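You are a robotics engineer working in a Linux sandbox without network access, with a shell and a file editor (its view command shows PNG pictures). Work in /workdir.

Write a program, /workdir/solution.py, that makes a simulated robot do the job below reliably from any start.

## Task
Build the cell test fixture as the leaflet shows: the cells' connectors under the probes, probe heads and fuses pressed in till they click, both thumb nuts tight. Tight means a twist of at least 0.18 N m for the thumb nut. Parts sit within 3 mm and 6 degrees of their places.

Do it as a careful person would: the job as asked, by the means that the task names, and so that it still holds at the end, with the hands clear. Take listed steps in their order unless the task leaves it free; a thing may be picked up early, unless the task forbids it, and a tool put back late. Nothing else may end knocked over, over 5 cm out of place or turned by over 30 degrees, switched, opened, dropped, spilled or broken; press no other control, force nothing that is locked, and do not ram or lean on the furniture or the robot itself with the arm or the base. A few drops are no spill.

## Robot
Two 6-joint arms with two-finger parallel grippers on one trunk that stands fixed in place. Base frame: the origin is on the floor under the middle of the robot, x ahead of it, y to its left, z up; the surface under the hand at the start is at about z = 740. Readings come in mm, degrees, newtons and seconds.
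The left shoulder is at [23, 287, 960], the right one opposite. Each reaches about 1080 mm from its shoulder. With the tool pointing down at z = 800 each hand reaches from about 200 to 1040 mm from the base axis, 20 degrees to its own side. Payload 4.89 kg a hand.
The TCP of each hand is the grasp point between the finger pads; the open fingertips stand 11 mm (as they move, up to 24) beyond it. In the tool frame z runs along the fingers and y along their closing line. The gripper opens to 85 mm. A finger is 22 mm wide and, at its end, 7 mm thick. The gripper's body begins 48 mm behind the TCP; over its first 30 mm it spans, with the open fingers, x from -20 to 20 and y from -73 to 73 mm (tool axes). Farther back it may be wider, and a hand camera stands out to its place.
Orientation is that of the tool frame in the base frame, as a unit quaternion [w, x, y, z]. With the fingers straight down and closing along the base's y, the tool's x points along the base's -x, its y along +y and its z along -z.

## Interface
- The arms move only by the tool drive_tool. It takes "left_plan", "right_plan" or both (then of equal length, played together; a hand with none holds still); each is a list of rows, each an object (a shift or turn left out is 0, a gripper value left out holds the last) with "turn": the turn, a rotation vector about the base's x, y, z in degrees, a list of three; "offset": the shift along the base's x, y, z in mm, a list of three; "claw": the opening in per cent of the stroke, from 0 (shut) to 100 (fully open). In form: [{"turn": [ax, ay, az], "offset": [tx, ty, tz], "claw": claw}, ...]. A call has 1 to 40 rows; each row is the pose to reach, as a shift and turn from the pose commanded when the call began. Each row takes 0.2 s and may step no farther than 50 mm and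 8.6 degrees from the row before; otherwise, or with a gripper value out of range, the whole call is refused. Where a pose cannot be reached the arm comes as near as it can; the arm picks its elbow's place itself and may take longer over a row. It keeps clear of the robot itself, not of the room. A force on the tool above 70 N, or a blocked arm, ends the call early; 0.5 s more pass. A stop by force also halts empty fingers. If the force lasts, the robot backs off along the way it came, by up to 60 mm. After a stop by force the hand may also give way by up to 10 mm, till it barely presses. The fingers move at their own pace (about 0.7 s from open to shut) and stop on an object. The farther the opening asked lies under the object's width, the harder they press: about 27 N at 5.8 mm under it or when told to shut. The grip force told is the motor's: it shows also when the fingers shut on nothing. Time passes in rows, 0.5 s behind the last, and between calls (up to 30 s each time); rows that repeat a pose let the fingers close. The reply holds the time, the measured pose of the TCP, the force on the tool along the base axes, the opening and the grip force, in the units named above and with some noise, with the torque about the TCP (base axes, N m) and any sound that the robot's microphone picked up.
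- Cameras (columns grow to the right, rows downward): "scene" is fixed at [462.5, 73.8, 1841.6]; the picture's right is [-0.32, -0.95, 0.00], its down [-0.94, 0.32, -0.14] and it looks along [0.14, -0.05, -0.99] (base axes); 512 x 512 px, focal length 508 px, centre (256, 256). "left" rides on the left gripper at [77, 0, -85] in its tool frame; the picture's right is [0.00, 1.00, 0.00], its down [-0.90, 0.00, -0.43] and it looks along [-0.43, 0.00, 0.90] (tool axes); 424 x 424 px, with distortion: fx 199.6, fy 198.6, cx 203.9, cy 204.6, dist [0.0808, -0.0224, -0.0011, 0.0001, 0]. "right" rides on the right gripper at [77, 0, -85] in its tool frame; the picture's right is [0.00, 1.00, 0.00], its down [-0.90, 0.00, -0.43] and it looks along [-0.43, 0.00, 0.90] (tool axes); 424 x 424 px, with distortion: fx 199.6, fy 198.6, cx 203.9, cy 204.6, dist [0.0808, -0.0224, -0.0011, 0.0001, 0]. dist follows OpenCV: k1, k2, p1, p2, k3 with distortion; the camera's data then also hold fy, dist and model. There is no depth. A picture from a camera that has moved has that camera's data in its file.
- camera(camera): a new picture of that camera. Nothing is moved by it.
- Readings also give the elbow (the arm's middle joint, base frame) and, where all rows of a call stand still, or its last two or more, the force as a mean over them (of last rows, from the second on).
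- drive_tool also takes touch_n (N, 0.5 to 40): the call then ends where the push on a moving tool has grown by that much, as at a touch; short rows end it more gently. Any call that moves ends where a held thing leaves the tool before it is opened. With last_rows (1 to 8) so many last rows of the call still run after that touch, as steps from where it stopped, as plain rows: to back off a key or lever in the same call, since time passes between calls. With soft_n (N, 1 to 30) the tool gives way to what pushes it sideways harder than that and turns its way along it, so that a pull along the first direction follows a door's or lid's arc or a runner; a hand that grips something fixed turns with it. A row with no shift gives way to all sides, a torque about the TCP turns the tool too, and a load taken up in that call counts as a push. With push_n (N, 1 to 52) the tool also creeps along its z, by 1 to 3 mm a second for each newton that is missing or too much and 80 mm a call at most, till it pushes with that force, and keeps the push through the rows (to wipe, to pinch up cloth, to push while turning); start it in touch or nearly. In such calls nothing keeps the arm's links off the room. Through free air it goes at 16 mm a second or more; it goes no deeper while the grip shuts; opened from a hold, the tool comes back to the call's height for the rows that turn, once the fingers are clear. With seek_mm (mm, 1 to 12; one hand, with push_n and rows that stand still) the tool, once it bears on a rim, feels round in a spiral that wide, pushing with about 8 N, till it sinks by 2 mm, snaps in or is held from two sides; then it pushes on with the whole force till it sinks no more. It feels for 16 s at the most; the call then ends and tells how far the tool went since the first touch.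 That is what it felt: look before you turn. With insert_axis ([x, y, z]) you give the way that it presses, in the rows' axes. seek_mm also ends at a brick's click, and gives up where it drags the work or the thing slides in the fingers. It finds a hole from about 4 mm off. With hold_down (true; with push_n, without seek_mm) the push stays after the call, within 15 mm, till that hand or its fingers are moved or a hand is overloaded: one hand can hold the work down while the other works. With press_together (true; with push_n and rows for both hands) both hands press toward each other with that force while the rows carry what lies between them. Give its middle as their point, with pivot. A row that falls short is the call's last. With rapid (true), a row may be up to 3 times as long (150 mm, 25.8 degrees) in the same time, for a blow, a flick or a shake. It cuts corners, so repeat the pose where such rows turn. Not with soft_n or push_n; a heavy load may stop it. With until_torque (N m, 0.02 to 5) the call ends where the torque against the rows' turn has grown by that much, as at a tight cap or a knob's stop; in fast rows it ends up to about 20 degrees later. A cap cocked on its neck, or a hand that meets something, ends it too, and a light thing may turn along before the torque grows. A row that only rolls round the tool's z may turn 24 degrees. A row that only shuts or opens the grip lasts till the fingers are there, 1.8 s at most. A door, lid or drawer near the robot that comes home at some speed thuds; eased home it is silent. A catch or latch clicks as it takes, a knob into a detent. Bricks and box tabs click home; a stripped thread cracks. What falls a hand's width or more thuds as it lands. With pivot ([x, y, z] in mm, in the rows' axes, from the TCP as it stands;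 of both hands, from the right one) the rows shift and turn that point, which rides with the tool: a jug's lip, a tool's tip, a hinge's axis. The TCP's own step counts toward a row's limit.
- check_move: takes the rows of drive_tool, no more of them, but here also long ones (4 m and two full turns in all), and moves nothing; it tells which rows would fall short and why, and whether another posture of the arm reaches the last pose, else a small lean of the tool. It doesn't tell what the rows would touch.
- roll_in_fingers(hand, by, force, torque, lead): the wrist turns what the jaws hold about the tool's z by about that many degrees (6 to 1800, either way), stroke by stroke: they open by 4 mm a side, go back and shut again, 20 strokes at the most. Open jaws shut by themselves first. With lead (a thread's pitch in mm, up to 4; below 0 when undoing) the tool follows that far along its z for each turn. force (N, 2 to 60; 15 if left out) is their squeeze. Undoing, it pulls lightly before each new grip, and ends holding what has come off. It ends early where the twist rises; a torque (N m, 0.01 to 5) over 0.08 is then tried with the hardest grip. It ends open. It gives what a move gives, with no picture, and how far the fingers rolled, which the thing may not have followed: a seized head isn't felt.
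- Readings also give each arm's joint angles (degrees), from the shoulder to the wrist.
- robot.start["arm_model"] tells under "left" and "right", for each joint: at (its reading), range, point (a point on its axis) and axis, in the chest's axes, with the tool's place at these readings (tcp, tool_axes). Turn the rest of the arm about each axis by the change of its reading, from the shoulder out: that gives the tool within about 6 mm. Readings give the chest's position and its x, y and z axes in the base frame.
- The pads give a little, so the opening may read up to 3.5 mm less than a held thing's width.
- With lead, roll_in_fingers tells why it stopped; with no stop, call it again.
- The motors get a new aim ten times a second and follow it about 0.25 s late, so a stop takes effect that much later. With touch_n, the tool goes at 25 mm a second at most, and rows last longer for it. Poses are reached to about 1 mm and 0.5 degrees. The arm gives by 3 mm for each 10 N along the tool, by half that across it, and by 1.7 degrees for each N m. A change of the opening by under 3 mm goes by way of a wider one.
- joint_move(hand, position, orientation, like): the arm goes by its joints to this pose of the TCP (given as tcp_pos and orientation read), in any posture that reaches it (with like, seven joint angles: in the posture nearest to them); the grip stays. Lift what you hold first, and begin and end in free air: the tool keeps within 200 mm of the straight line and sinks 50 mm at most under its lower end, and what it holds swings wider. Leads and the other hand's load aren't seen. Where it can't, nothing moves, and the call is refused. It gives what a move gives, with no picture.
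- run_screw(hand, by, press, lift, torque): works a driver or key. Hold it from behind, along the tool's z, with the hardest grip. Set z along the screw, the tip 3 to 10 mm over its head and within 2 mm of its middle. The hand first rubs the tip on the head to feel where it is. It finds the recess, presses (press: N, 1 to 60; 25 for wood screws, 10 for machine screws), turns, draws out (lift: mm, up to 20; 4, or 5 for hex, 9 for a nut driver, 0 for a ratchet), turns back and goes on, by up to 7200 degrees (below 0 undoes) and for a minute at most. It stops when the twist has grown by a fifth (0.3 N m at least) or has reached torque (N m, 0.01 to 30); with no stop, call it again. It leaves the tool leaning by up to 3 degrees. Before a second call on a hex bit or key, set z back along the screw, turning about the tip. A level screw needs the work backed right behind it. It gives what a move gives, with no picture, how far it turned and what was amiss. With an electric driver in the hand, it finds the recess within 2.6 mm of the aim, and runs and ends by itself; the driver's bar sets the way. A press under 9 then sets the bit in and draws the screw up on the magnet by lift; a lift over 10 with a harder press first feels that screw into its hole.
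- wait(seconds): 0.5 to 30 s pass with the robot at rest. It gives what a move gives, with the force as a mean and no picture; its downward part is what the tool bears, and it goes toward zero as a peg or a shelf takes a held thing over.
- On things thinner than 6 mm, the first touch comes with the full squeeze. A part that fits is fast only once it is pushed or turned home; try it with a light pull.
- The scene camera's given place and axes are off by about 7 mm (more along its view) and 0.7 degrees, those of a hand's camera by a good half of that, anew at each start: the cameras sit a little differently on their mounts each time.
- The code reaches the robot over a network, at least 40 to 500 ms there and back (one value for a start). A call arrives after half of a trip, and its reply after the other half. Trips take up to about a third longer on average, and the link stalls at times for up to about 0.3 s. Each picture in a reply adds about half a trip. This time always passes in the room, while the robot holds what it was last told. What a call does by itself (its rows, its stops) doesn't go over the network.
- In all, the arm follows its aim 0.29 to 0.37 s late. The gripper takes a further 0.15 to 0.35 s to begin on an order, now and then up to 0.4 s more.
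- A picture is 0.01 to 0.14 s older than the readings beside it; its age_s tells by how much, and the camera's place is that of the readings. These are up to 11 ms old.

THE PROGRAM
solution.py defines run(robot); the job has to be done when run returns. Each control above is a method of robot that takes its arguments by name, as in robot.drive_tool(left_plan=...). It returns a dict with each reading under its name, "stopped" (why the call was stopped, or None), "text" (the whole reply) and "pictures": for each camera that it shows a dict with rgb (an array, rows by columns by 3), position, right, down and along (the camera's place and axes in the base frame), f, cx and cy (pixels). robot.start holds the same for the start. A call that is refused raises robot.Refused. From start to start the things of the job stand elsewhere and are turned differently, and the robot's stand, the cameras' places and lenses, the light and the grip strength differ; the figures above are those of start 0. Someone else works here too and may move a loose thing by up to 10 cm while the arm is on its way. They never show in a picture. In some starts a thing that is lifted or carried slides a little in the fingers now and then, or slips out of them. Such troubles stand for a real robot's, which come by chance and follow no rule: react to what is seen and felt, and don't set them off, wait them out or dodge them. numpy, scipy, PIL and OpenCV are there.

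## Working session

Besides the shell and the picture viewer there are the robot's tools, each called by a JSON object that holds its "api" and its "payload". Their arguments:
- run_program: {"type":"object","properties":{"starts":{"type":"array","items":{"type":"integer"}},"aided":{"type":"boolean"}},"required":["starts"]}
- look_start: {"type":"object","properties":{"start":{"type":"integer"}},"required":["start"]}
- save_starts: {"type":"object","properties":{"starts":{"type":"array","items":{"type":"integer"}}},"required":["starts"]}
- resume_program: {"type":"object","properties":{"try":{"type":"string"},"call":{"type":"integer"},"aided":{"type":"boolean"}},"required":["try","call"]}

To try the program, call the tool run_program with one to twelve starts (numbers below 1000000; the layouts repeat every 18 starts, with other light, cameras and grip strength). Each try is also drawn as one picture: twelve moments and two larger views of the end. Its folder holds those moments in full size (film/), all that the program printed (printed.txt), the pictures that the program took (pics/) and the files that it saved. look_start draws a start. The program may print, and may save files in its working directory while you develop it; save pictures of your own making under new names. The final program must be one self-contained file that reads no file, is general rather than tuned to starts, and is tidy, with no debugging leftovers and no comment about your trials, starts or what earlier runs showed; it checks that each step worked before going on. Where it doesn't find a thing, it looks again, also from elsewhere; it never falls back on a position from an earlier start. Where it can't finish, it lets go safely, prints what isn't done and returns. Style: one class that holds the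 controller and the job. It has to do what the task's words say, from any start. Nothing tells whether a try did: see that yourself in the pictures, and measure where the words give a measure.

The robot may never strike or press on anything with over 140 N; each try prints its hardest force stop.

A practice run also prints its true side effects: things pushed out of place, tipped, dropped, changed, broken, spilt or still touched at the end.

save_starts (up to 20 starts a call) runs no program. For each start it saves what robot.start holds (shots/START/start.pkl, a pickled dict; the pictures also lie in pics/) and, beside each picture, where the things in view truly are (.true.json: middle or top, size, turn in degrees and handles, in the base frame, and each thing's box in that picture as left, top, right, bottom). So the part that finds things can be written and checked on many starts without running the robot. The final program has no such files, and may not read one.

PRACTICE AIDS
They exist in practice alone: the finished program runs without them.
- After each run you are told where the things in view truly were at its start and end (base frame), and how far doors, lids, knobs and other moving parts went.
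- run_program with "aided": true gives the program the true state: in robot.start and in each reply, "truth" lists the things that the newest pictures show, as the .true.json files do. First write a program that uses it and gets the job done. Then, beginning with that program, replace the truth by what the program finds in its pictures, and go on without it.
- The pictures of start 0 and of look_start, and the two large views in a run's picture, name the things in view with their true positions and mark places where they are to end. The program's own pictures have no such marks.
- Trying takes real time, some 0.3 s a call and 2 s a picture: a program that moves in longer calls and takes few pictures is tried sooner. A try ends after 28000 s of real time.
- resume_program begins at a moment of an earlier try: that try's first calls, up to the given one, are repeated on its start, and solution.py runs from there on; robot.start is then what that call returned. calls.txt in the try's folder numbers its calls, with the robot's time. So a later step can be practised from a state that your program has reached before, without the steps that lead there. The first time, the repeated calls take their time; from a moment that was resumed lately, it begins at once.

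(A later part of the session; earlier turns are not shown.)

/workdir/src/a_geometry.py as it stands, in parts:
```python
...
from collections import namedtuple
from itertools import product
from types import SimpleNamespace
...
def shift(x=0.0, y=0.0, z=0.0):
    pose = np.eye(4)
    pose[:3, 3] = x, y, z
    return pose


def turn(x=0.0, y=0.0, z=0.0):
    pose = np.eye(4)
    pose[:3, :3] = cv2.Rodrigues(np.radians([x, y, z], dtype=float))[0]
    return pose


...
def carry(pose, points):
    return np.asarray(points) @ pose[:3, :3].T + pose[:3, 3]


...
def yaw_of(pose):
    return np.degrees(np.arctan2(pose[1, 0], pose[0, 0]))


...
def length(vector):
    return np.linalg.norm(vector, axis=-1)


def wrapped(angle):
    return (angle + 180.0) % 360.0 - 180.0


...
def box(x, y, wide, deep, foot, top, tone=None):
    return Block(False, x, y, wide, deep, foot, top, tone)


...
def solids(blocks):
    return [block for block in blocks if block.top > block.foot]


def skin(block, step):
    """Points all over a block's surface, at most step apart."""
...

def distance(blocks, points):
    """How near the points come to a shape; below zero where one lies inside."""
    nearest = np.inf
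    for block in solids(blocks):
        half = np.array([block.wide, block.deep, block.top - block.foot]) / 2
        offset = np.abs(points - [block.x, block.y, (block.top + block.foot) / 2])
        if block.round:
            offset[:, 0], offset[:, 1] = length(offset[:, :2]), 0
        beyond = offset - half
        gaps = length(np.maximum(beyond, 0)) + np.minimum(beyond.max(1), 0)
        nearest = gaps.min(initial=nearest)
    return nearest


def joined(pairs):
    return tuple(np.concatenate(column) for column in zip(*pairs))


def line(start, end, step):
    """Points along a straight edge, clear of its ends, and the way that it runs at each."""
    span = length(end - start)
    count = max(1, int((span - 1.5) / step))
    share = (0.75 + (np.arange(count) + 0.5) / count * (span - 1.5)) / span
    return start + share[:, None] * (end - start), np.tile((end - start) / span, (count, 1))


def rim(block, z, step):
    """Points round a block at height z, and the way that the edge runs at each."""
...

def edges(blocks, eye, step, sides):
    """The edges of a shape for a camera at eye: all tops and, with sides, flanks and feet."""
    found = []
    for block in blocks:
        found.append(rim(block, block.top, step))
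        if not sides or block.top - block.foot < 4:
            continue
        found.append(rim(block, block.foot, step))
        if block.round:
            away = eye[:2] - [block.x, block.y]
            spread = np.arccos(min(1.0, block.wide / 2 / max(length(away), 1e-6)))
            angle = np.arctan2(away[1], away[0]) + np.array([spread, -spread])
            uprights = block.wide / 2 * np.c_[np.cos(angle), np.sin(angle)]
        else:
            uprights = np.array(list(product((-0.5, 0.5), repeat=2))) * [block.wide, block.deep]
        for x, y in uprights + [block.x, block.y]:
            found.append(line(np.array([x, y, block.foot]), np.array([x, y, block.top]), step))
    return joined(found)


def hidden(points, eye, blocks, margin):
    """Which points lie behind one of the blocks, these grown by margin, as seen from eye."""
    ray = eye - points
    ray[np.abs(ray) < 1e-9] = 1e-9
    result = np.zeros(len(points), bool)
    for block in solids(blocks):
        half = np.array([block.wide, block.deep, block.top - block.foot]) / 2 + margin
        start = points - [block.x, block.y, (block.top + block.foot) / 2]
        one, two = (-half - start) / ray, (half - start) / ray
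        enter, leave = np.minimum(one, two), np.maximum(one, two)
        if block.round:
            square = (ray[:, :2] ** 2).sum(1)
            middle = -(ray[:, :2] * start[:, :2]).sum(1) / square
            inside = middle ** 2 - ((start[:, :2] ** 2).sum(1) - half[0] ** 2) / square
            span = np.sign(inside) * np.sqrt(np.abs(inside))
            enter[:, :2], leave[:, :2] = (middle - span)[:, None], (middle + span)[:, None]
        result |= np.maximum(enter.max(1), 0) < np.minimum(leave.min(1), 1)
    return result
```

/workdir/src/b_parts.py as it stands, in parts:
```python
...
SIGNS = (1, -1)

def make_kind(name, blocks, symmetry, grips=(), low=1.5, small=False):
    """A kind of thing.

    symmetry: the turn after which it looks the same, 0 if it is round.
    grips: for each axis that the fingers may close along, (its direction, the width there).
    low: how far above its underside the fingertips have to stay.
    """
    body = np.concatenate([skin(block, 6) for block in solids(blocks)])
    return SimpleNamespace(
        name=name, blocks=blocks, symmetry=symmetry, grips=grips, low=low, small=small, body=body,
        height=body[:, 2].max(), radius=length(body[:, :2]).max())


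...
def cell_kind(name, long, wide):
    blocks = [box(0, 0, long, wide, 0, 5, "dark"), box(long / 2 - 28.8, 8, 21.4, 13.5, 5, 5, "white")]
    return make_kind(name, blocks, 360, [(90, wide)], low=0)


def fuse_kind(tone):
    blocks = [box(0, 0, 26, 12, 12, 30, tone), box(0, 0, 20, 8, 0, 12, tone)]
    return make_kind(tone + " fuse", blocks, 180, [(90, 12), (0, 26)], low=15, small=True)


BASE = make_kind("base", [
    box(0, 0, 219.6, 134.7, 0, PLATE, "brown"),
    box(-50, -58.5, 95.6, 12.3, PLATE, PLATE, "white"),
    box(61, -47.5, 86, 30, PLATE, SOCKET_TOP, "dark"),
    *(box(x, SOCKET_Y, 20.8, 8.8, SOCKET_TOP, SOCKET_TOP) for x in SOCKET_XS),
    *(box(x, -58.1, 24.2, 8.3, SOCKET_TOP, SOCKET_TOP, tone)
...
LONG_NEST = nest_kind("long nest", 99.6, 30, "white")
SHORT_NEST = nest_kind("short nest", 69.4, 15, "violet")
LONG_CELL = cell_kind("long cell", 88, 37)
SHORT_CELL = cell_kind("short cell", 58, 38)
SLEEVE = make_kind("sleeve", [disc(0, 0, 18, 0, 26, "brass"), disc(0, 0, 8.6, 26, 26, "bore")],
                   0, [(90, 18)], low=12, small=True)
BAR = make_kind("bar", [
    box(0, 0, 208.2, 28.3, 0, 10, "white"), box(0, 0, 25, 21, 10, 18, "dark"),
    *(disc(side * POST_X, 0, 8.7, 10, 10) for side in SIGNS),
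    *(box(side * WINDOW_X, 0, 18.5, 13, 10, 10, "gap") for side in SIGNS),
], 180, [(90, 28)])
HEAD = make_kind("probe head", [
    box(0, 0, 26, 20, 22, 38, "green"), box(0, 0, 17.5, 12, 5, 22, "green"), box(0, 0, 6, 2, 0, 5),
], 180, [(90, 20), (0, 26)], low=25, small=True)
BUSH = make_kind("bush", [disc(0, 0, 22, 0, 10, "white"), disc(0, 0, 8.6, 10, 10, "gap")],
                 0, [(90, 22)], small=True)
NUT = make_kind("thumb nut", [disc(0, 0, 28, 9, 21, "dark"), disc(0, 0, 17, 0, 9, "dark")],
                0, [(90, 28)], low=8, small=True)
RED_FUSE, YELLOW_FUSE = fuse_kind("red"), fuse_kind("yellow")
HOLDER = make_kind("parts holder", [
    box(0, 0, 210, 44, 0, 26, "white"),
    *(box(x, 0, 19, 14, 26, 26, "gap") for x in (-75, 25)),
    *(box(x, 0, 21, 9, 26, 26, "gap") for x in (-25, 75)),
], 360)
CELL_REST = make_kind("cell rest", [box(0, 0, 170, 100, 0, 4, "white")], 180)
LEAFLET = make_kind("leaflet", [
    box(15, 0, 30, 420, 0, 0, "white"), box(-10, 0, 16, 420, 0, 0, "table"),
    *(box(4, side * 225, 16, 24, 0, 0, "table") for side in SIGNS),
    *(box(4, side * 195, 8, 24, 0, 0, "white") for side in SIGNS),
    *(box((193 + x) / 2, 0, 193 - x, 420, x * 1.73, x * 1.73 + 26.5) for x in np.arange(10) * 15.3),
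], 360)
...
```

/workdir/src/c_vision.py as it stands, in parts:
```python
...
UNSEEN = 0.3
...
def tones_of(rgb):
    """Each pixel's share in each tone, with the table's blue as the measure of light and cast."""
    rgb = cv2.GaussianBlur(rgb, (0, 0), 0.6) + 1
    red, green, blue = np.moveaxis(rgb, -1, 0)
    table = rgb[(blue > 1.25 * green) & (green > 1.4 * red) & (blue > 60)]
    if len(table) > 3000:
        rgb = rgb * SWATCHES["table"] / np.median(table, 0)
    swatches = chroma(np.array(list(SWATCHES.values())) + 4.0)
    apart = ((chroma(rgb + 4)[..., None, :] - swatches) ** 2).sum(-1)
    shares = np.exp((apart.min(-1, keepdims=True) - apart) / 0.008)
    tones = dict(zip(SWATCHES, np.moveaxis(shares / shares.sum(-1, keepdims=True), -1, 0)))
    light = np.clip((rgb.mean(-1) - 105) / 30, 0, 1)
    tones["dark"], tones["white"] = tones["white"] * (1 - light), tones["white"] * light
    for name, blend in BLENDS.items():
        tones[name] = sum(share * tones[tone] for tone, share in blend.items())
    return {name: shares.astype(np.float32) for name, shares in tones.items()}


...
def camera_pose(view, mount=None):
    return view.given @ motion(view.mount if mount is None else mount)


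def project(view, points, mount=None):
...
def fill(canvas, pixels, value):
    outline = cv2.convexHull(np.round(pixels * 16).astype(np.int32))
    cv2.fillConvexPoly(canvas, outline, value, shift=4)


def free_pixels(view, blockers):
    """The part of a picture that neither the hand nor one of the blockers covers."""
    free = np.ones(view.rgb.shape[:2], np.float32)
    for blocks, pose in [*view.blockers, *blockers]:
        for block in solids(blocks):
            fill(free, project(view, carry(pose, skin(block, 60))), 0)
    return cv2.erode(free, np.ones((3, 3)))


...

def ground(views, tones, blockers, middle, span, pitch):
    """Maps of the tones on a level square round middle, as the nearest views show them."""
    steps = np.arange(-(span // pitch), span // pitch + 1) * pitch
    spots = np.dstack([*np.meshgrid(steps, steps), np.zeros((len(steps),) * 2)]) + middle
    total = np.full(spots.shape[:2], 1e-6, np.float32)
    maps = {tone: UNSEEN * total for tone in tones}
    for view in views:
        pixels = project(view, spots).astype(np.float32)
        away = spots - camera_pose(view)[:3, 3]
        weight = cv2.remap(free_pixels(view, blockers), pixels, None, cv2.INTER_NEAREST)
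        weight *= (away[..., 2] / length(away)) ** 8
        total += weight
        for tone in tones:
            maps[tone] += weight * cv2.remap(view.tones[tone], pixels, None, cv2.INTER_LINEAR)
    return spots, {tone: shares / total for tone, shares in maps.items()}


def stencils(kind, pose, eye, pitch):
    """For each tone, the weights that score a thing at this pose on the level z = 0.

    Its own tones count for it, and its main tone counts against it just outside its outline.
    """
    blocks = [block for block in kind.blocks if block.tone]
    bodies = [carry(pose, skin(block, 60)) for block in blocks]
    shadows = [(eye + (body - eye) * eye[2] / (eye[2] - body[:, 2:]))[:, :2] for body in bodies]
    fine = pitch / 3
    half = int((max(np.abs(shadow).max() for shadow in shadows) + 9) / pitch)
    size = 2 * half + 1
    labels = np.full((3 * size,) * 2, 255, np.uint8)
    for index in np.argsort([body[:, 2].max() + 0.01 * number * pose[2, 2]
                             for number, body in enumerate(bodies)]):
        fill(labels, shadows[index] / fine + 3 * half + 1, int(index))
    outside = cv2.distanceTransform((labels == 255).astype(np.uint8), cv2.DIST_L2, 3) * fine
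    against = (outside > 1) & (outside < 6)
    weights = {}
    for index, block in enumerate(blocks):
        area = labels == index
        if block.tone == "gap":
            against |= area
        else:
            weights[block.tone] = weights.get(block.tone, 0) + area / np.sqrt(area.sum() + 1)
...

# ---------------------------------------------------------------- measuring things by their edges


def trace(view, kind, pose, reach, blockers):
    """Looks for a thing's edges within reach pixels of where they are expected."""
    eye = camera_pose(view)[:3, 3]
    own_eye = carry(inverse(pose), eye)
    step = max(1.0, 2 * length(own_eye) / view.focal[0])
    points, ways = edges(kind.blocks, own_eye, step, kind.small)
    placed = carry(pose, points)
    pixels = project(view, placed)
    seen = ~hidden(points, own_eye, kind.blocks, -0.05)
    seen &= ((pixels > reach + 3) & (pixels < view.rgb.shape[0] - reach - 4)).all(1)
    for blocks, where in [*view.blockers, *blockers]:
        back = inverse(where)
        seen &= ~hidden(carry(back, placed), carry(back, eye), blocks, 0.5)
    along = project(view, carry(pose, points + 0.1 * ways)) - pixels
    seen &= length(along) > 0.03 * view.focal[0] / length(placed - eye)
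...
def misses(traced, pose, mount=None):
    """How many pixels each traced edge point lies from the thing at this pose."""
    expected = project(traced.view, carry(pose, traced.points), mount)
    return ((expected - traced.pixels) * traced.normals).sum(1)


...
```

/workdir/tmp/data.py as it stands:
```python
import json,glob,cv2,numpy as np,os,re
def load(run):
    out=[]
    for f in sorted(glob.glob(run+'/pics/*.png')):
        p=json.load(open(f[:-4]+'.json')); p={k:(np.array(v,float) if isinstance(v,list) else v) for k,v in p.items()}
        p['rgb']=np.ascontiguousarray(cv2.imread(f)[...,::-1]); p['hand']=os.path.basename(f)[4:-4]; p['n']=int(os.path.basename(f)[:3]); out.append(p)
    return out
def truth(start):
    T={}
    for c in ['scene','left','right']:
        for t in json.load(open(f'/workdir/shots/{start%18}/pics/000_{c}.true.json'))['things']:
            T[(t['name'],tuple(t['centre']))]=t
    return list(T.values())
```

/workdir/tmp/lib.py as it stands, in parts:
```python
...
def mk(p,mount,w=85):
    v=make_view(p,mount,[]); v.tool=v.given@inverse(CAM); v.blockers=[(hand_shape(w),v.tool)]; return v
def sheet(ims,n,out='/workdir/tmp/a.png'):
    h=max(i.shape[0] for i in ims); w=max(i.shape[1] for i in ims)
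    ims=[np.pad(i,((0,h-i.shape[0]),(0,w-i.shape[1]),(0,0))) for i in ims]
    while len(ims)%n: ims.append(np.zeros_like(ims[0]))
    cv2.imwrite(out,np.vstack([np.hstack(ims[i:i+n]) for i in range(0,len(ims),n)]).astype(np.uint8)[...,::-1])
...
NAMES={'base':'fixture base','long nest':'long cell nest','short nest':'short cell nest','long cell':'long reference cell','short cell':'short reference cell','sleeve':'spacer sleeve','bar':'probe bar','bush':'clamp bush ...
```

View /workdir/tmp/a.png

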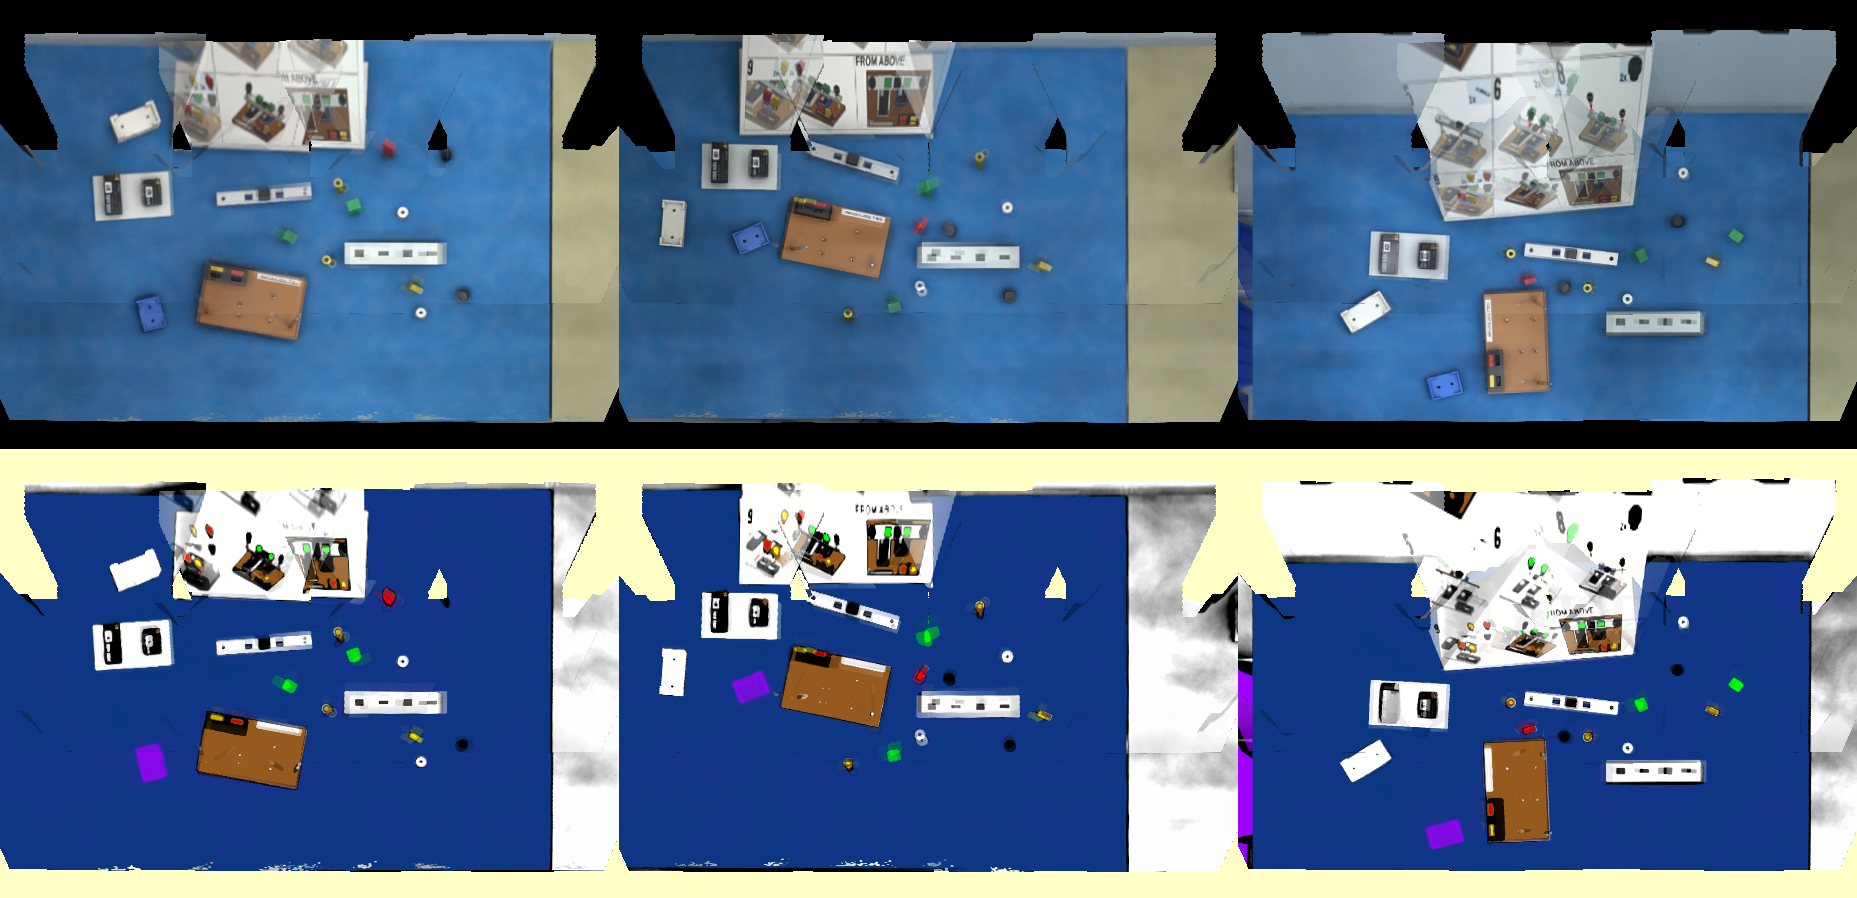

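```bash
cd /workdir && python3 - <<'E'
s=open('src/c_vision.py').read()
a=s.index('def ground('); b=s.index('# ---------------------------------------------------------------- measuring')
s=s[:a]+'''def ground(views, tones, blockers, middle, span, pitch):
    """Maps of the tones on a level square round middle, as the steepest views show them."""
    half = int(span / pitch / 8 + 1) * 8
    spots, coarse = (np.dstack([*np.meshgrid(steps, steps), np.zeros((len(steps),) * 2)]) + middle
                     for steps in (np.arange(0.5 - half, half) * pitch,
                                   np.arange(4 - half, half, 8) * pitch))
    total = np.full(spots.shape[:2], 1e-6, np.float32)
    maps = {tone: UNSEEN * total for tone in tones}
    for view in views:
        away = coarse - camera_pose(view)[:3, 3]
        pixels, weight = (cv2.resize(values.astype(np.float32), total.shape) for values in
                          (project(view, coarse), (away[..., 2] / length(away)) ** 8))
        weight *= cv2.remap(free_pixels(view, blockers), pixels, None, cv2.INTER_NEAREST)
        total += weight
        for tone in tones:
            maps[tone] += weight * cv2.remap(view.tones[tone], pixels, None, cv2.INTER_LINEAR)
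    return spots, {tone: shares / total for tone, shares in maps.items()}


def table_outline(views, middle, span):
    """The corners of the table top, as far as the views show it."""
    spots, maps = ground(views, ["table"], [], middle, span, 4)
    blue = cv2.erode((maps["table"] > 0.7).astype(np.uint8), np.ones((5, 5)))
    _, labels, sizes, _ = cv2.connectedComponentsWithStats(blue)
    largest = labels == 1 + sizes[1:, cv2.CC_STAT_AREA].argmax()
    return cv2.convexHull(spots[largest][:, :2].astype(np.float32))[:, 0]


def stencils(kind, pose, eye, pitch):
    """For each tone, the weights that score a thing at this pose on the level z = 0.

    Its own tones count for it, and its main tone counts against it just outside its outline.
    """
    blocks = [block for block in kind.blocks if block.tone]
    tones = list(dict.fromkeys(block.tone for block in blocks))
    bodies = [carry(pose, hull(block)) for block in blocks]
    shadows = [(eye + (body - eye) * eye[2] / (eye[2] - body[:, 2:]))[:, :2] for body in bodies]
    fine = pitch / 3
    half = int((max(np.abs(shadow).max() for shadow in shadows) + 9) / pitch)
    size = 2 * half + 1
    labels = np.full((3 * size,) * 2, 255, np.uint8)
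    for index in np.argsort([body[:, 2].max() + 0.01 * number * pose[2, 2]
                             for number, body in enumerate(bodies)]):
        fill(labels, shadows[index] / fine + 3 * half + 1, tones.index(blocks[index].tone))
    outside = cv2.distanceTransform((labels == 255).astype(np.uint8), cv2.DIST_L2, 3) * fine
    areas = {tone: labels == index for index, tone in enumerate(tones)}
    against = (outside > 1.5) & (outside < 7) | areas.pop("gap", False)
    weights = {tone: area / np.sqrt(area.sum() + 1) for tone, area in areas.items()}
    total = sum(weight.sum() for weight in weights.values())
    weights[tones[0]] -= against * total / against.sum()
    return {tone: 9 * cv2.resize(weight / total, (size, size), interpolation=cv2.INTER_AREA)
            for tone, weight in weights.items()}


def search(kind, stance, views, blockers, middle, span, outline, yaws=None):
    """The best score (1 at most) and pose of a thing within span of middle and in the outline.

    stance is how it rests, as its pose on the level of middle when it is not turned.
    """
    pitch = max(1.0, span / 270, kind.radius / 45)
    if yaws is None:
        period = kind.symmetry if stance[2, 2] > 0.9 else 360
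        yaws = np.arange(0, max(period, 1), min(15, 90 * pitch / kind.radius))
    level = middle + [0, 0, carry(stance, hull(kind.blocks[0]))[:, 2].max()]
    eye = camera_pose(views[0])[:3, 3] - level if len(views) == 1 else np.array([0, 0, 1e4])
    tones = {block.tone for block in kind.blocks} - {None, "gap"}
    spots, maps = ground(views, tones, blockers, level, span + min(kind.radius, 120) + 10, pitch)
    allowed = np.zeros(spots.shape[:2], np.uint8)
    fill(allowed, (outline - spots[0, 0, :2]) / pitch, 1)
    barred = (allowed == 0) | (np.abs(spots - level).max(-1) > span)
    best = -np.inf, None
    for yaw in yaws:
        pose = shift(z=middle[2] - level[2]) @ turn(z=yaw) @ stance
        scores = sum(cv2.filter2D(maps[tone], -1, weights)
                     for tone, weights in stencils(kind, pose, eye, pitch).items())
        scores[barred] = -1
        place = np.unravel_index(scores.argmax(), scores.shape)
        if scores[place] > best[0]:
            best = scores[place], shift(*spots[place]) @ pose
    return best


'''+s[b:]
s=s.replace("fill(free, project(view, carry(pose, skin(block, 60))), 0)","fill(free, project(view, carry(pose, hull(block))), 0)")
s=s.replace('''    light = np.clip((rgb.mean(-1) - 105) / 30, 0, 1)
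    tones["dark"], tones["white"] = tones["white"] * (1 - light), tones["white"] * light
''','''    grey, brightness = tones["white"], rgb.mean(-1)
    tones["white"] = grey * np.interp(brightness, [105, 135], [0, 1])
    tones["dark"] = grey * np.interp(brightness, [105, 135], [1, 0])
    tones["foil"] = grey * np.interp(brightness, [90, 220], [1, 0])
    tones["label"] = grey - tones["foil"]
    tones["paper"] = 1 - tones["table"]
''')
s=s.replace('''    points, ways = edges(kind.blocks, own_eye, step, kind.small)
''','''    points, ways = (outline_edges if kind.by_outline else top_edges)(kind.blocks, own_eye, step)
''')
s=s.replace("def trace(view","def trace(view").replace("from the thing at this pose","from the thing at this pose")
open('src/c_vision.py','w').write(s)

s=open('src/a_geometry.py').read()
s=s.replace("from itertools import product","from functools import cache\nfrom itertools import product")
s=s.replace('''def distance(blocks''','''@cache
def hull(block):
    return skin(block, 60)


def distance(blocks''')
a=s.index('def edges('); b=s.index('def hidden(')
s=s[:a]+s[b:]+'''

def top_edges(blocks, eye, step):
    return joined(rim(block, block.top, step) for block in blocks)


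def outline_edges(blocks, eye, step):
    """The edges that bound a shape as seen from eye, and those of its marks."""
    found = []
    for block in solids(blocks):
        found += [rim(block, block.top, step), rim(block, block.foot, step)]
        if block.round:
            away = eye[:2] - [block.x, block.y]
            spread = np.arccos(min(1.0, block.wide / 2 / max(length(away), 1e-6)))
            angle = np.arctan2(away[1], away[0]) + np.array([spread, -spread])
            uprights = block.wide / 2 * np.c_[np.cos(angle), np.sin(angle)]
        else:
            uprights = np.array(list(product((-0.5, 0.5), repeat=2))) * [block.wide, block.deep]
        for x, y in uprights + [block.x, block.y]:
            found.append(line(np.array([x, y, block.foot]), np.array([x, y, block.top]), step))
    points, ways = joined(found)
    aside = np.cross(points - eye, ways)
    aside *= 0.2 / np.maximum(length(aside), 1e-9)[:, None]
    inner = [hidden(eye + 2 * (points + side * aside - eye), eye, blocks, 0) for side in (1, -1)]
    bounding = ~(inner[0] & inner[1])
    marks = [rim(block, block.top, step) for block in blocks if block.top == block.foot]
    return joined([(points[bounding], ways[bounding]), *marks])
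'''
s=s.replace("def top_edges(blocks, eye, step):","def top_edges(blocks, _eye, step):")
open('src/a_geometry.py','w').write(s)

s=open('src/b_parts.py').read()
s=s.replace("small=False","by_outline=False").replace("small=small, body=body,\n        height","by_outline=by_outline,\n        body=body, height")
s=s.replace('0, [(90, 22)], small=True)','0, [(90, 22)])').replace("small=True","by_outline=True")
s=s.replace('''    blocks = [box(0, 0, long, wide, 0, 5, "dark"), box(long / 2 - 28.8, 8, 21.4, 13.5, 5, 5, "white")]
    return make_kind(name, blocks, 360, [(90, wide)], low=0)''','''    blocks = [box(0, 0, long, wide, 0, 5, "foil"),
              box(long / 2 - 28.8, 8, 21.4, 13.5, 5, 5, "label"),
              box(long / 2 - 11, -12, 7, 7, 5, 5, "brass")]
    return make_kind(name, blocks, 360, [(90, wide)], low=0, by_outline=True)''')
s=s.replace('''    box(15, 0, 30, 420, 0, 0, "white"), box(-10, 0, 16, 420, 0, 0, "table"),
    *(box(4, side * 225, 16, 24, 0, 0, "table") for side in SIGNS),
    *(box(4, side * 195, 8, 24, 0, 0, "white") for side in SIGNS),
''','''    box(50, 0, 100, 420, 0, 0, "paper"), box(70, -135, 90, 100, 0, 0, "brown"),
''')
s=s.replace('''    low: how far above its underside the fingertips have to stay.
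''','''    low: how far above its underside the fingertips have to stay.
    by_outline: whether its flanks look like its top, so that its outline is what can be measured.
''')
s=s.replace('''CELL_REST = make_kind("cell rest", [box(0, 0, 170, 100, 0, 4, "white")], 180)''','''CELL_REST = make_kind("cell rest", [
    box(0, 0, 170, 100, 0, 4, "white"), *(box(side * 43, 0, 38, 70, 4, 4, "foil") for side in SIGNS),
], 180)''')
open('src/b_parts.py','w').write(s)
E
cat > tmp/t_find.py <<'E'
from lib import *
ORDER=[BASE,LEAFLET,HOLDER,CELL_REST,LONG_CELL,SHORT_CELL,BAR,LONG_NEST,SHORT_NEST,HEAD,HEAD,RED_FUSE,YELLOW_FUSE,SLEEVE,SLEEVE,NUT,NUT,BUSH,BUSH]
for s in map(int,sys.argv[1:]):
    P=[p for p in load(f'runs/008_start{s}') if p['n']>3]
    V=[mk(p,np.zeros(6)) for h in ('left','right') for p in [q for q in P if q['hand']==h][:4]]
    found=[]; T=truth(s); t0=time.time(); out=[]
    O=table_outline(V,np.array([720,0,740]),700)
    for k in ORDER:
        mid,span,bl=np.array([720,0,740.]),640,found
        if k in(LONG_CELL,SHORT_CELL): mid,span,bl=rest[:3,3]+[0,0,14],70,[f for f in found if f[0] is not CELL_REST.blocks]
        sc,pose=search(k,np.eye(4),V,bl,mid,span,O,np.arange(-50,50,2) if k is LEAFLET else None)
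        found.append((k.blocks,pose))
        if k is CELL_REST: rest=pose
        c=[t for t in T if t['name']==NAMES.get(k.name,k.name)]
        if c:
            t=min(c,key=lambda t:length(np.array(t['centre'][:2])-pose[:2,3]))
            e=f"{length(np.array(t['centre'][:2])-pose[:2,3]):.0f}"+(f"/{wrapped((yaw_of(pose)-t['yaw'])*360/k.symmetry)*k.symmetry/360:.0f}" if k.symmetry else '')
        else: e=f'({pose[0,3]:.0f},{pose[1,3]:.0f},{yaw_of(pose):.0f})'
        out.append(f'{"".join(w[:2] for w in k.name.split())} {sc:.2f} {e}')
    print(s,f'{time.time()-t0:.0f}s','; '.join(out))
E
(python3 tmp/t_find.py 18 19 20 21 22 > tmp/o1 2>&1 & python3 tmp/t_find.py 23 24 25 26 > tmp/o2 2>&1; wait); cat tmp/o1 tmp/o2
```

```text
18 50s ba 0.77 8/2; le 0.23 (913,117,2); paho 0.76 (645,-190,-90); cere 0.72 (811,359,80); loce 0.59 8/1; shce 0.49 8/1; ba 0.74 9/0; lone 0.89 8/1; shne 0.49 8/3; prhe 0.88 7/4; prhe 0.87 5/1; refu 0.76 8/2; yefu 0.72 5/-16; sl 0.60 7; sl 0.59 7; thnu 0.81 6; thnu 0.81 7; bu 0.67 6; bu 0.66 7
19 50s ba 0.79 4/0; le 0.20 (989,92,-2); paho 0.80 (755,-187,-90); cere 0.76 (885,390,95); loce 0.49 3/0; shce 0.41 4/1; ba 0.67 2/-1; lone 0.56 5/-10; shne 0.44 4/2; prhe 0.76 2/71; prhe 0.71 4/6; refu 0.62 1/-25; yefu 0.68 4/-1; sl 0.50 2; sl 0.47 4; thnu 0.84 5; thnu 0.47 5; bu 0.78 4; bu 0.77 6
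20 52s ba 0.76 2/0; le 0.24 (1161,434,0); paho 0.80 (697,-82,-90); cere 0.78 (868,416,93); loce 0.53 5/1; shce 0.56 6/2; ba 0.77 5/-1; lone 0.87 2/1; shne 0.48 21/38; prhe 0.88 5/4; prhe 0.72 5/0; refu 0.55 2/0; yefu 0.74 7/4; sl 0.63 411; sl 0.60 7; thnu 0.87 4; thnu 0.78 7; bu 0.82 4; bu 0.73 4
21 50s ba 0.78 3/0; le 0.19 (660,326,-24); paho 0.76 (597,-137,-90); cere 0.27 (968,11,0); loce 0.30 498/144; shce 0.33 362/-49; ba 0.34 118/-6; lone 0.81 5/-1; shne 0.50 1/2; prhe 0.86 3/6; prhe 0.83 2/2; refu 0.70 5/3; yefu 0.71 6/8; sl 0.60 3; sl 0.59 4; thnu 0.83 3; thnu 0.81 4; bu 0.78 4; bu 0.69 1
22 52s ba 0.74 5/0; le 0.19 (710,428,2); paho 0.69 (650,-137,-90); cere 0.25 (1013,27,175); loce 0.28 527/173; shce 0.27 403/-94; ba 0.80 1/2; lone 0.81 3/1; shne 0.55 3/3; prhe 0.80 2/-1; prhe 0.63 5/-26; refu 0.68 5/-13; yefu 0.53 4/-11; sl 0.60 4; sl 0.53 316; thnu 0.77 2; thnu 0.70 2; bu 0.79 2; bu 0.76 1
23 51s ba 0.77 8/0; le 0.17 (717,-136,-2); paho 0.44 (1105,392,178); cere 0.76 (949,416,89); loce 0.42 4/-1; shce 0.42 3/1; ba 0.77 7/-1; lone 0.84 9/-1; shne 0.50 8/-2; prhe 0.62 4/-90; prhe 0.39 222/50; refu 0.40 439/76; yefu 0.38 698/-80; sl 0.58 366; sl 0.56 2; thnu 0.81 7; thnu 0.58 350; bu 0.53 332; bu 0.51 8
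24 52s ba 0.76 0/-2; le 0.25 (768,130,-2); paho 0.85 (647,-285,-90); cere 0.28 (946,-248,91); loce 0.34 498/91; shce 0.34 491/130; ba 0.27 143/38; lone 0.84 4/1; shne 0.49 1/-1; prhe 0.82 2/1; prhe 0.25 2/1; refu 0.67 4/1; yefu 0.58 5/-11; sl 0.66 1; sl 0.54 3; thnu 0.76 4; thnu 0.60 330; bu 0.78 4; bu 0.35 226
25 52s ba 0.84 4/-0; le 0.22 (698,231,-4); paho 0.82 (600,-235,-90); cere 0.26 (965,-153,173); loce 0.27 552/119; shce 0.26 460/-175; ba 0.64 1/0; lone 0.89 5/-0; shne 0.54 4/0; prhe 0.86 1/-2; prhe 0.80 3/3; refu 0.23 175/-34; yefu 0.22 299/-51; sl 0.58 283; sl 0.56 0; thnu 0.72 1; thnu 0.69 2; bu 0.81 1; bu 0.71 3
26 49s ba 0.73 4/-1; le 0.18 (577,86,-4); paho 0.87 (654,-290,-90); cere 0.67 (830,281,102); loce 0.45 4/0; shce 0.50 2/6; ba 0.26 289/17; lone 0.48 480/-11; shne 0.16 548/-85; prhe 0.86 6/-7; prhe 0.76 4/-5; refu 0.71 7/1; yefu 0.62 7/-4; sl 0.58 454; sl 0.55 7; thnu 0.81 7; thnu 0.52 294; bu 0.47 100; bu 0.45 175
```

```bash
cd /workdir && python3 - <<'E'
s=open('src/b_parts.py').read()
s=s.replace('''    box(50, 0, 100, 420, 0, 0, "paper"), box(70, -135, 90, 100, 0, 0, "brown"),
''','''    box(40, 0, 80, 420, 0, 0, "paper"), box(45, -135, 50, 90, 0, 0, "brown"),
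    box(100, 0, 40, 440, 0, 0, "any"),
''')
open('src/b_parts.py','w').write(s)
s=open('src/c_vision.py').read()
s=s.replace('''    outside = cv2.distanceTransform((labels == 255).astype(np.uint8), cv2.DIST_L2, 3) * fine
    areas = {tone: labels == index for index, tone in enumerate(tones)}
    against = (outside > 1.5) & (outside < 7) | areas.pop("gap", False)
''','''    areas = {tone: labels == index for index, tone in enumerate(tones)}
    bare = labels == 255
    outside = cv2.distanceTransform(np.uint8(bare | areas.pop("any", False)), cv2.DIST_L2, 3) * fine
    against = bare & (outside > 1.5) & (outside < 1.5 + band) | areas.pop("gap", False)
''').replace('''    fine = pitch / 3
''','''    fine, band = pitch / 3, max(5.5, kind.radius / 20)
''').replace("for shadow in shadows) + 9) / pitch)","for shadow in shadows) + band + 4) / pitch)").replace('{None, "gap"}','{None, "gap", "any"}')
open('src/c_vision.py','w').write(s)
E
export OMP_NUM_THREADS=1 OPENBLAS_NUM_THREADS=1; (python3 tmp/t_find.py 19 20 21 22 > tmp/o1 2>&1 & python3 tmp/t_find.py 23 24 25 26 > tmp/o2 2>&1; wait); cat tmp/o1 tmp/o2; python3 -m cProfile -s tottime tmp/t_find.py 18 | head -16 | cut -c1-150
```

```text
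19 47s ba 0.79 4/0; le 0.63 (989,92,-2); paho 0.80 (755,-187,-90); cere 0.76 (885,390,95); loce 0.49 3/0; shce 0.41 4/1; ba 0.67 2/-1; lone 0.56 5/-10; shne 0.44 4/2; prhe 0.76 2/71; prhe 0.71 4/6; refu 0.62 1/-25; yefu 0.68 4/-1; sl 0.50 2; sl 0.47 4; thnu 0.84 5; thnu 0.47 5; bu 0.78 4; bu 0.77 6
20 48s ba 0.77 2/0; le 0.61 (951,149,-2); paho 0.80 (697,-82,-90); cere 0.78 (868,416,93); loce 0.53 5/1; shce 0.56 6/2; ba 0.77 5/-1; lone 0.87 2/1; shne 0.48 21/38; prhe 0.88 5/4; prhe 0.72 5/0; refu 0.55 2/0; yefu 0.74 7/4; sl 0.60 7; sl 0.57 4; thnu 0.87 4; thnu 0.78 7; bu 0.82 4; bu 0.73 4
21 51s ba 0.78 3/0; le 0.61 (850,168,2); paho 0.76 (597,-137,-90); cere 0.74 (757,411,80); loce 0.54 2/0; shce 0.41 3/0; ba 0.82 4/0; lone 0.81 5/-1; shne 0.50 1/2; prhe 0.85 3/6; prhe 0.83 2/2; refu 0.69 5/3; yefu 0.71 6/8; sl 0.61 3; sl 0.59 4; thnu 0.83 3; thnu 0.81 4; bu 0.78 4; bu 0.66 1
22 54s ba 0.75 5/0; le 0.62 (888,200,-2); paho 0.69 (650,-137,-90); cere 0.70 (761,437,93); loce 0.51 2/1; shce 0.41 3/2; ba 0.80 1/0; lone 0.81 3/1; shne 0.55 3/3; prhe 0.80 2/-1; prhe 0.63 5/-26; refu 0.68 5/-13; yefu 0.53 4/-11; sl 0.60 4; sl 0.46 3; thnu 0.77 2; thnu 0.70 2; bu 0.79 2; bu 0.76 1
23 50s ba 0.78 8/0; le 0.58 (1021,206,0); paho 0.69 (745,-89,-90); cere 0.77 (949,416,89); loce 0.42 4/-1; shce 0.43 4/1; ba 0.69 7/-1; lone 0.84 9/-1; shne 0.50 8/-2; prhe 0.62 4/-90; prhe 0.55 2/11; refu 0.41 3/-0; yefu 0.48 8/10; sl 0.56 2; sl 0.44 6; thnu 0.81 7; thnu 0.65 7; bu 0.72 6; bu 0.51 8
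24 46s ba 0.77 0/-2; le 0.63 (901,-79,-2); paho 0.85 (647,-285,-90); cere 0.77 (821,252,87); loce 0.37 91/3; shce 0.28 84/6; ba 0.77 1/-1; lone 0.84 4/1; shne 0.49 1/-1; prhe 0.86 1/1; prhe 0.82 2/1; refu 0.67 4/1; yefu 0.58 5/-11; sl 0.66 1; sl 0.54 3; thnu 0.79 3; thnu 0.76 4; bu 0.79 2; bu 0.78 4
25 48s ba 0.85 4/-0; le 0.58 (844,16,4); paho 0.82 (600,-235,-90); cere 0.76 (752,305,87); loce 0.31 29/-89; shce 0.31 5/1; ba 0.76 2/0; lone 0.89 5/-0; shne 0.54 4/0; prhe 0.86 1/-2; prhe 0.80 3/3; refu 0.56 3/11; yefu 0.27 412/53; sl 0.58 5; sl 0.58 283; thnu 0.72 1; thnu 0.69 2; bu 0.81 1; bu 0.71 3
26 54s ba 0.75 4/-1; le 0.57 (920,-35,2); paho 0.87 (654,-290,-90); cere 0.75 (828,279,100); loce 0.40 87/2; shce 0.30 88/6; ba 0.68 1/1; lone 0.82 2/1; shne 0.45 1/0; prhe 0.85 6/-7; prhe 0.76 4/-5; refu 0.71 7/1; yefu 0.61 7/-4; sl 0.55 7; sl 0.47 5; thnu 0.81 7; thnu 0.79 7; bu 0.81 7; bu 0.46 390
18 51s ba 0.77 8/2; le 0.65 (913,117,2); paho 0.76 (645,-190,-90); cere 0.72 (811,359,80); loce 0.59 8/1; shce 0.49 8/1; ba 0.74 9/0; lone 0.89 8/1; s
         1225131 function calls (1209898 primitive calls) in 52.860 seconds

   Ordered by: internal time

   ncalls  tottime  percall  cumtime  percall filename:lineno(function)
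     2628   44.439    0.017   44.439    0.017 {filter2D}
     1045    1.354    0.001    2.722    0.003 <string>:417(stencils)
    15305    1.128    0.000    1.128    0.000 {method 'reduce' of 'numpy.ufunc' objects}
      424    0.614    0.001    0.614    0.001 {remap}
     2106    0.570    0.000   45.246    0.021 {built-in method builtins.sum}
       19    0.529    0.028   51.144    2.692 <string>:444(search)
     1045    0.447    0.000    0.447    0.000 {distanceTransform}
        8    0.432    0.054    0.985    0.123 <string>:322(tones_of)
     7344    0.306    0.000    0.958    0.000 <string>:360(project)
     2948    0.273    0.000    0.273    0.000 {resize}
```

```bash
cd /workdir && cat > tmp/t_mos2.py <<'E'
from lib import *
ims=[]
for s,c,tn in ((24,(821,252,759),'foil'),(25,(752,305,759),'foil'),(26,(828,279,759),'foil'),(25,None,'yellow'),(19,(885,390,759),'foil')):
    P=[p for p in load(f'runs/008_start{s}') if p['n']>3]
    V=[mk(p,np.zeros(6)) for h in ('left','right') for p in [q for q in P if q['hand']==h][:4]]
    if c is None: c=[t for t in truth(s) if 'yellow' in t['name']][0]['centre'][:2]+[770]
    for v in V:
        for i in range(3): v.tones[i]=v.rgb[...,i].copy()
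    sp,m=ground(V,[tn,0,1,2],[],np.array(c,float),90,.6)
    a=np.dstack([m[i] for i in range(3)]); b=np.dstack([m[tn]*255]*3)
    ims.append(np.vstack([np.clip(x,0,255).transpose(1,0,2)[::-1,::-1][40:-40] for x in (a,b)]))
sheet(ims,5)
E
python3 tmp/t_mos2.py
```

```text
(no output)
```

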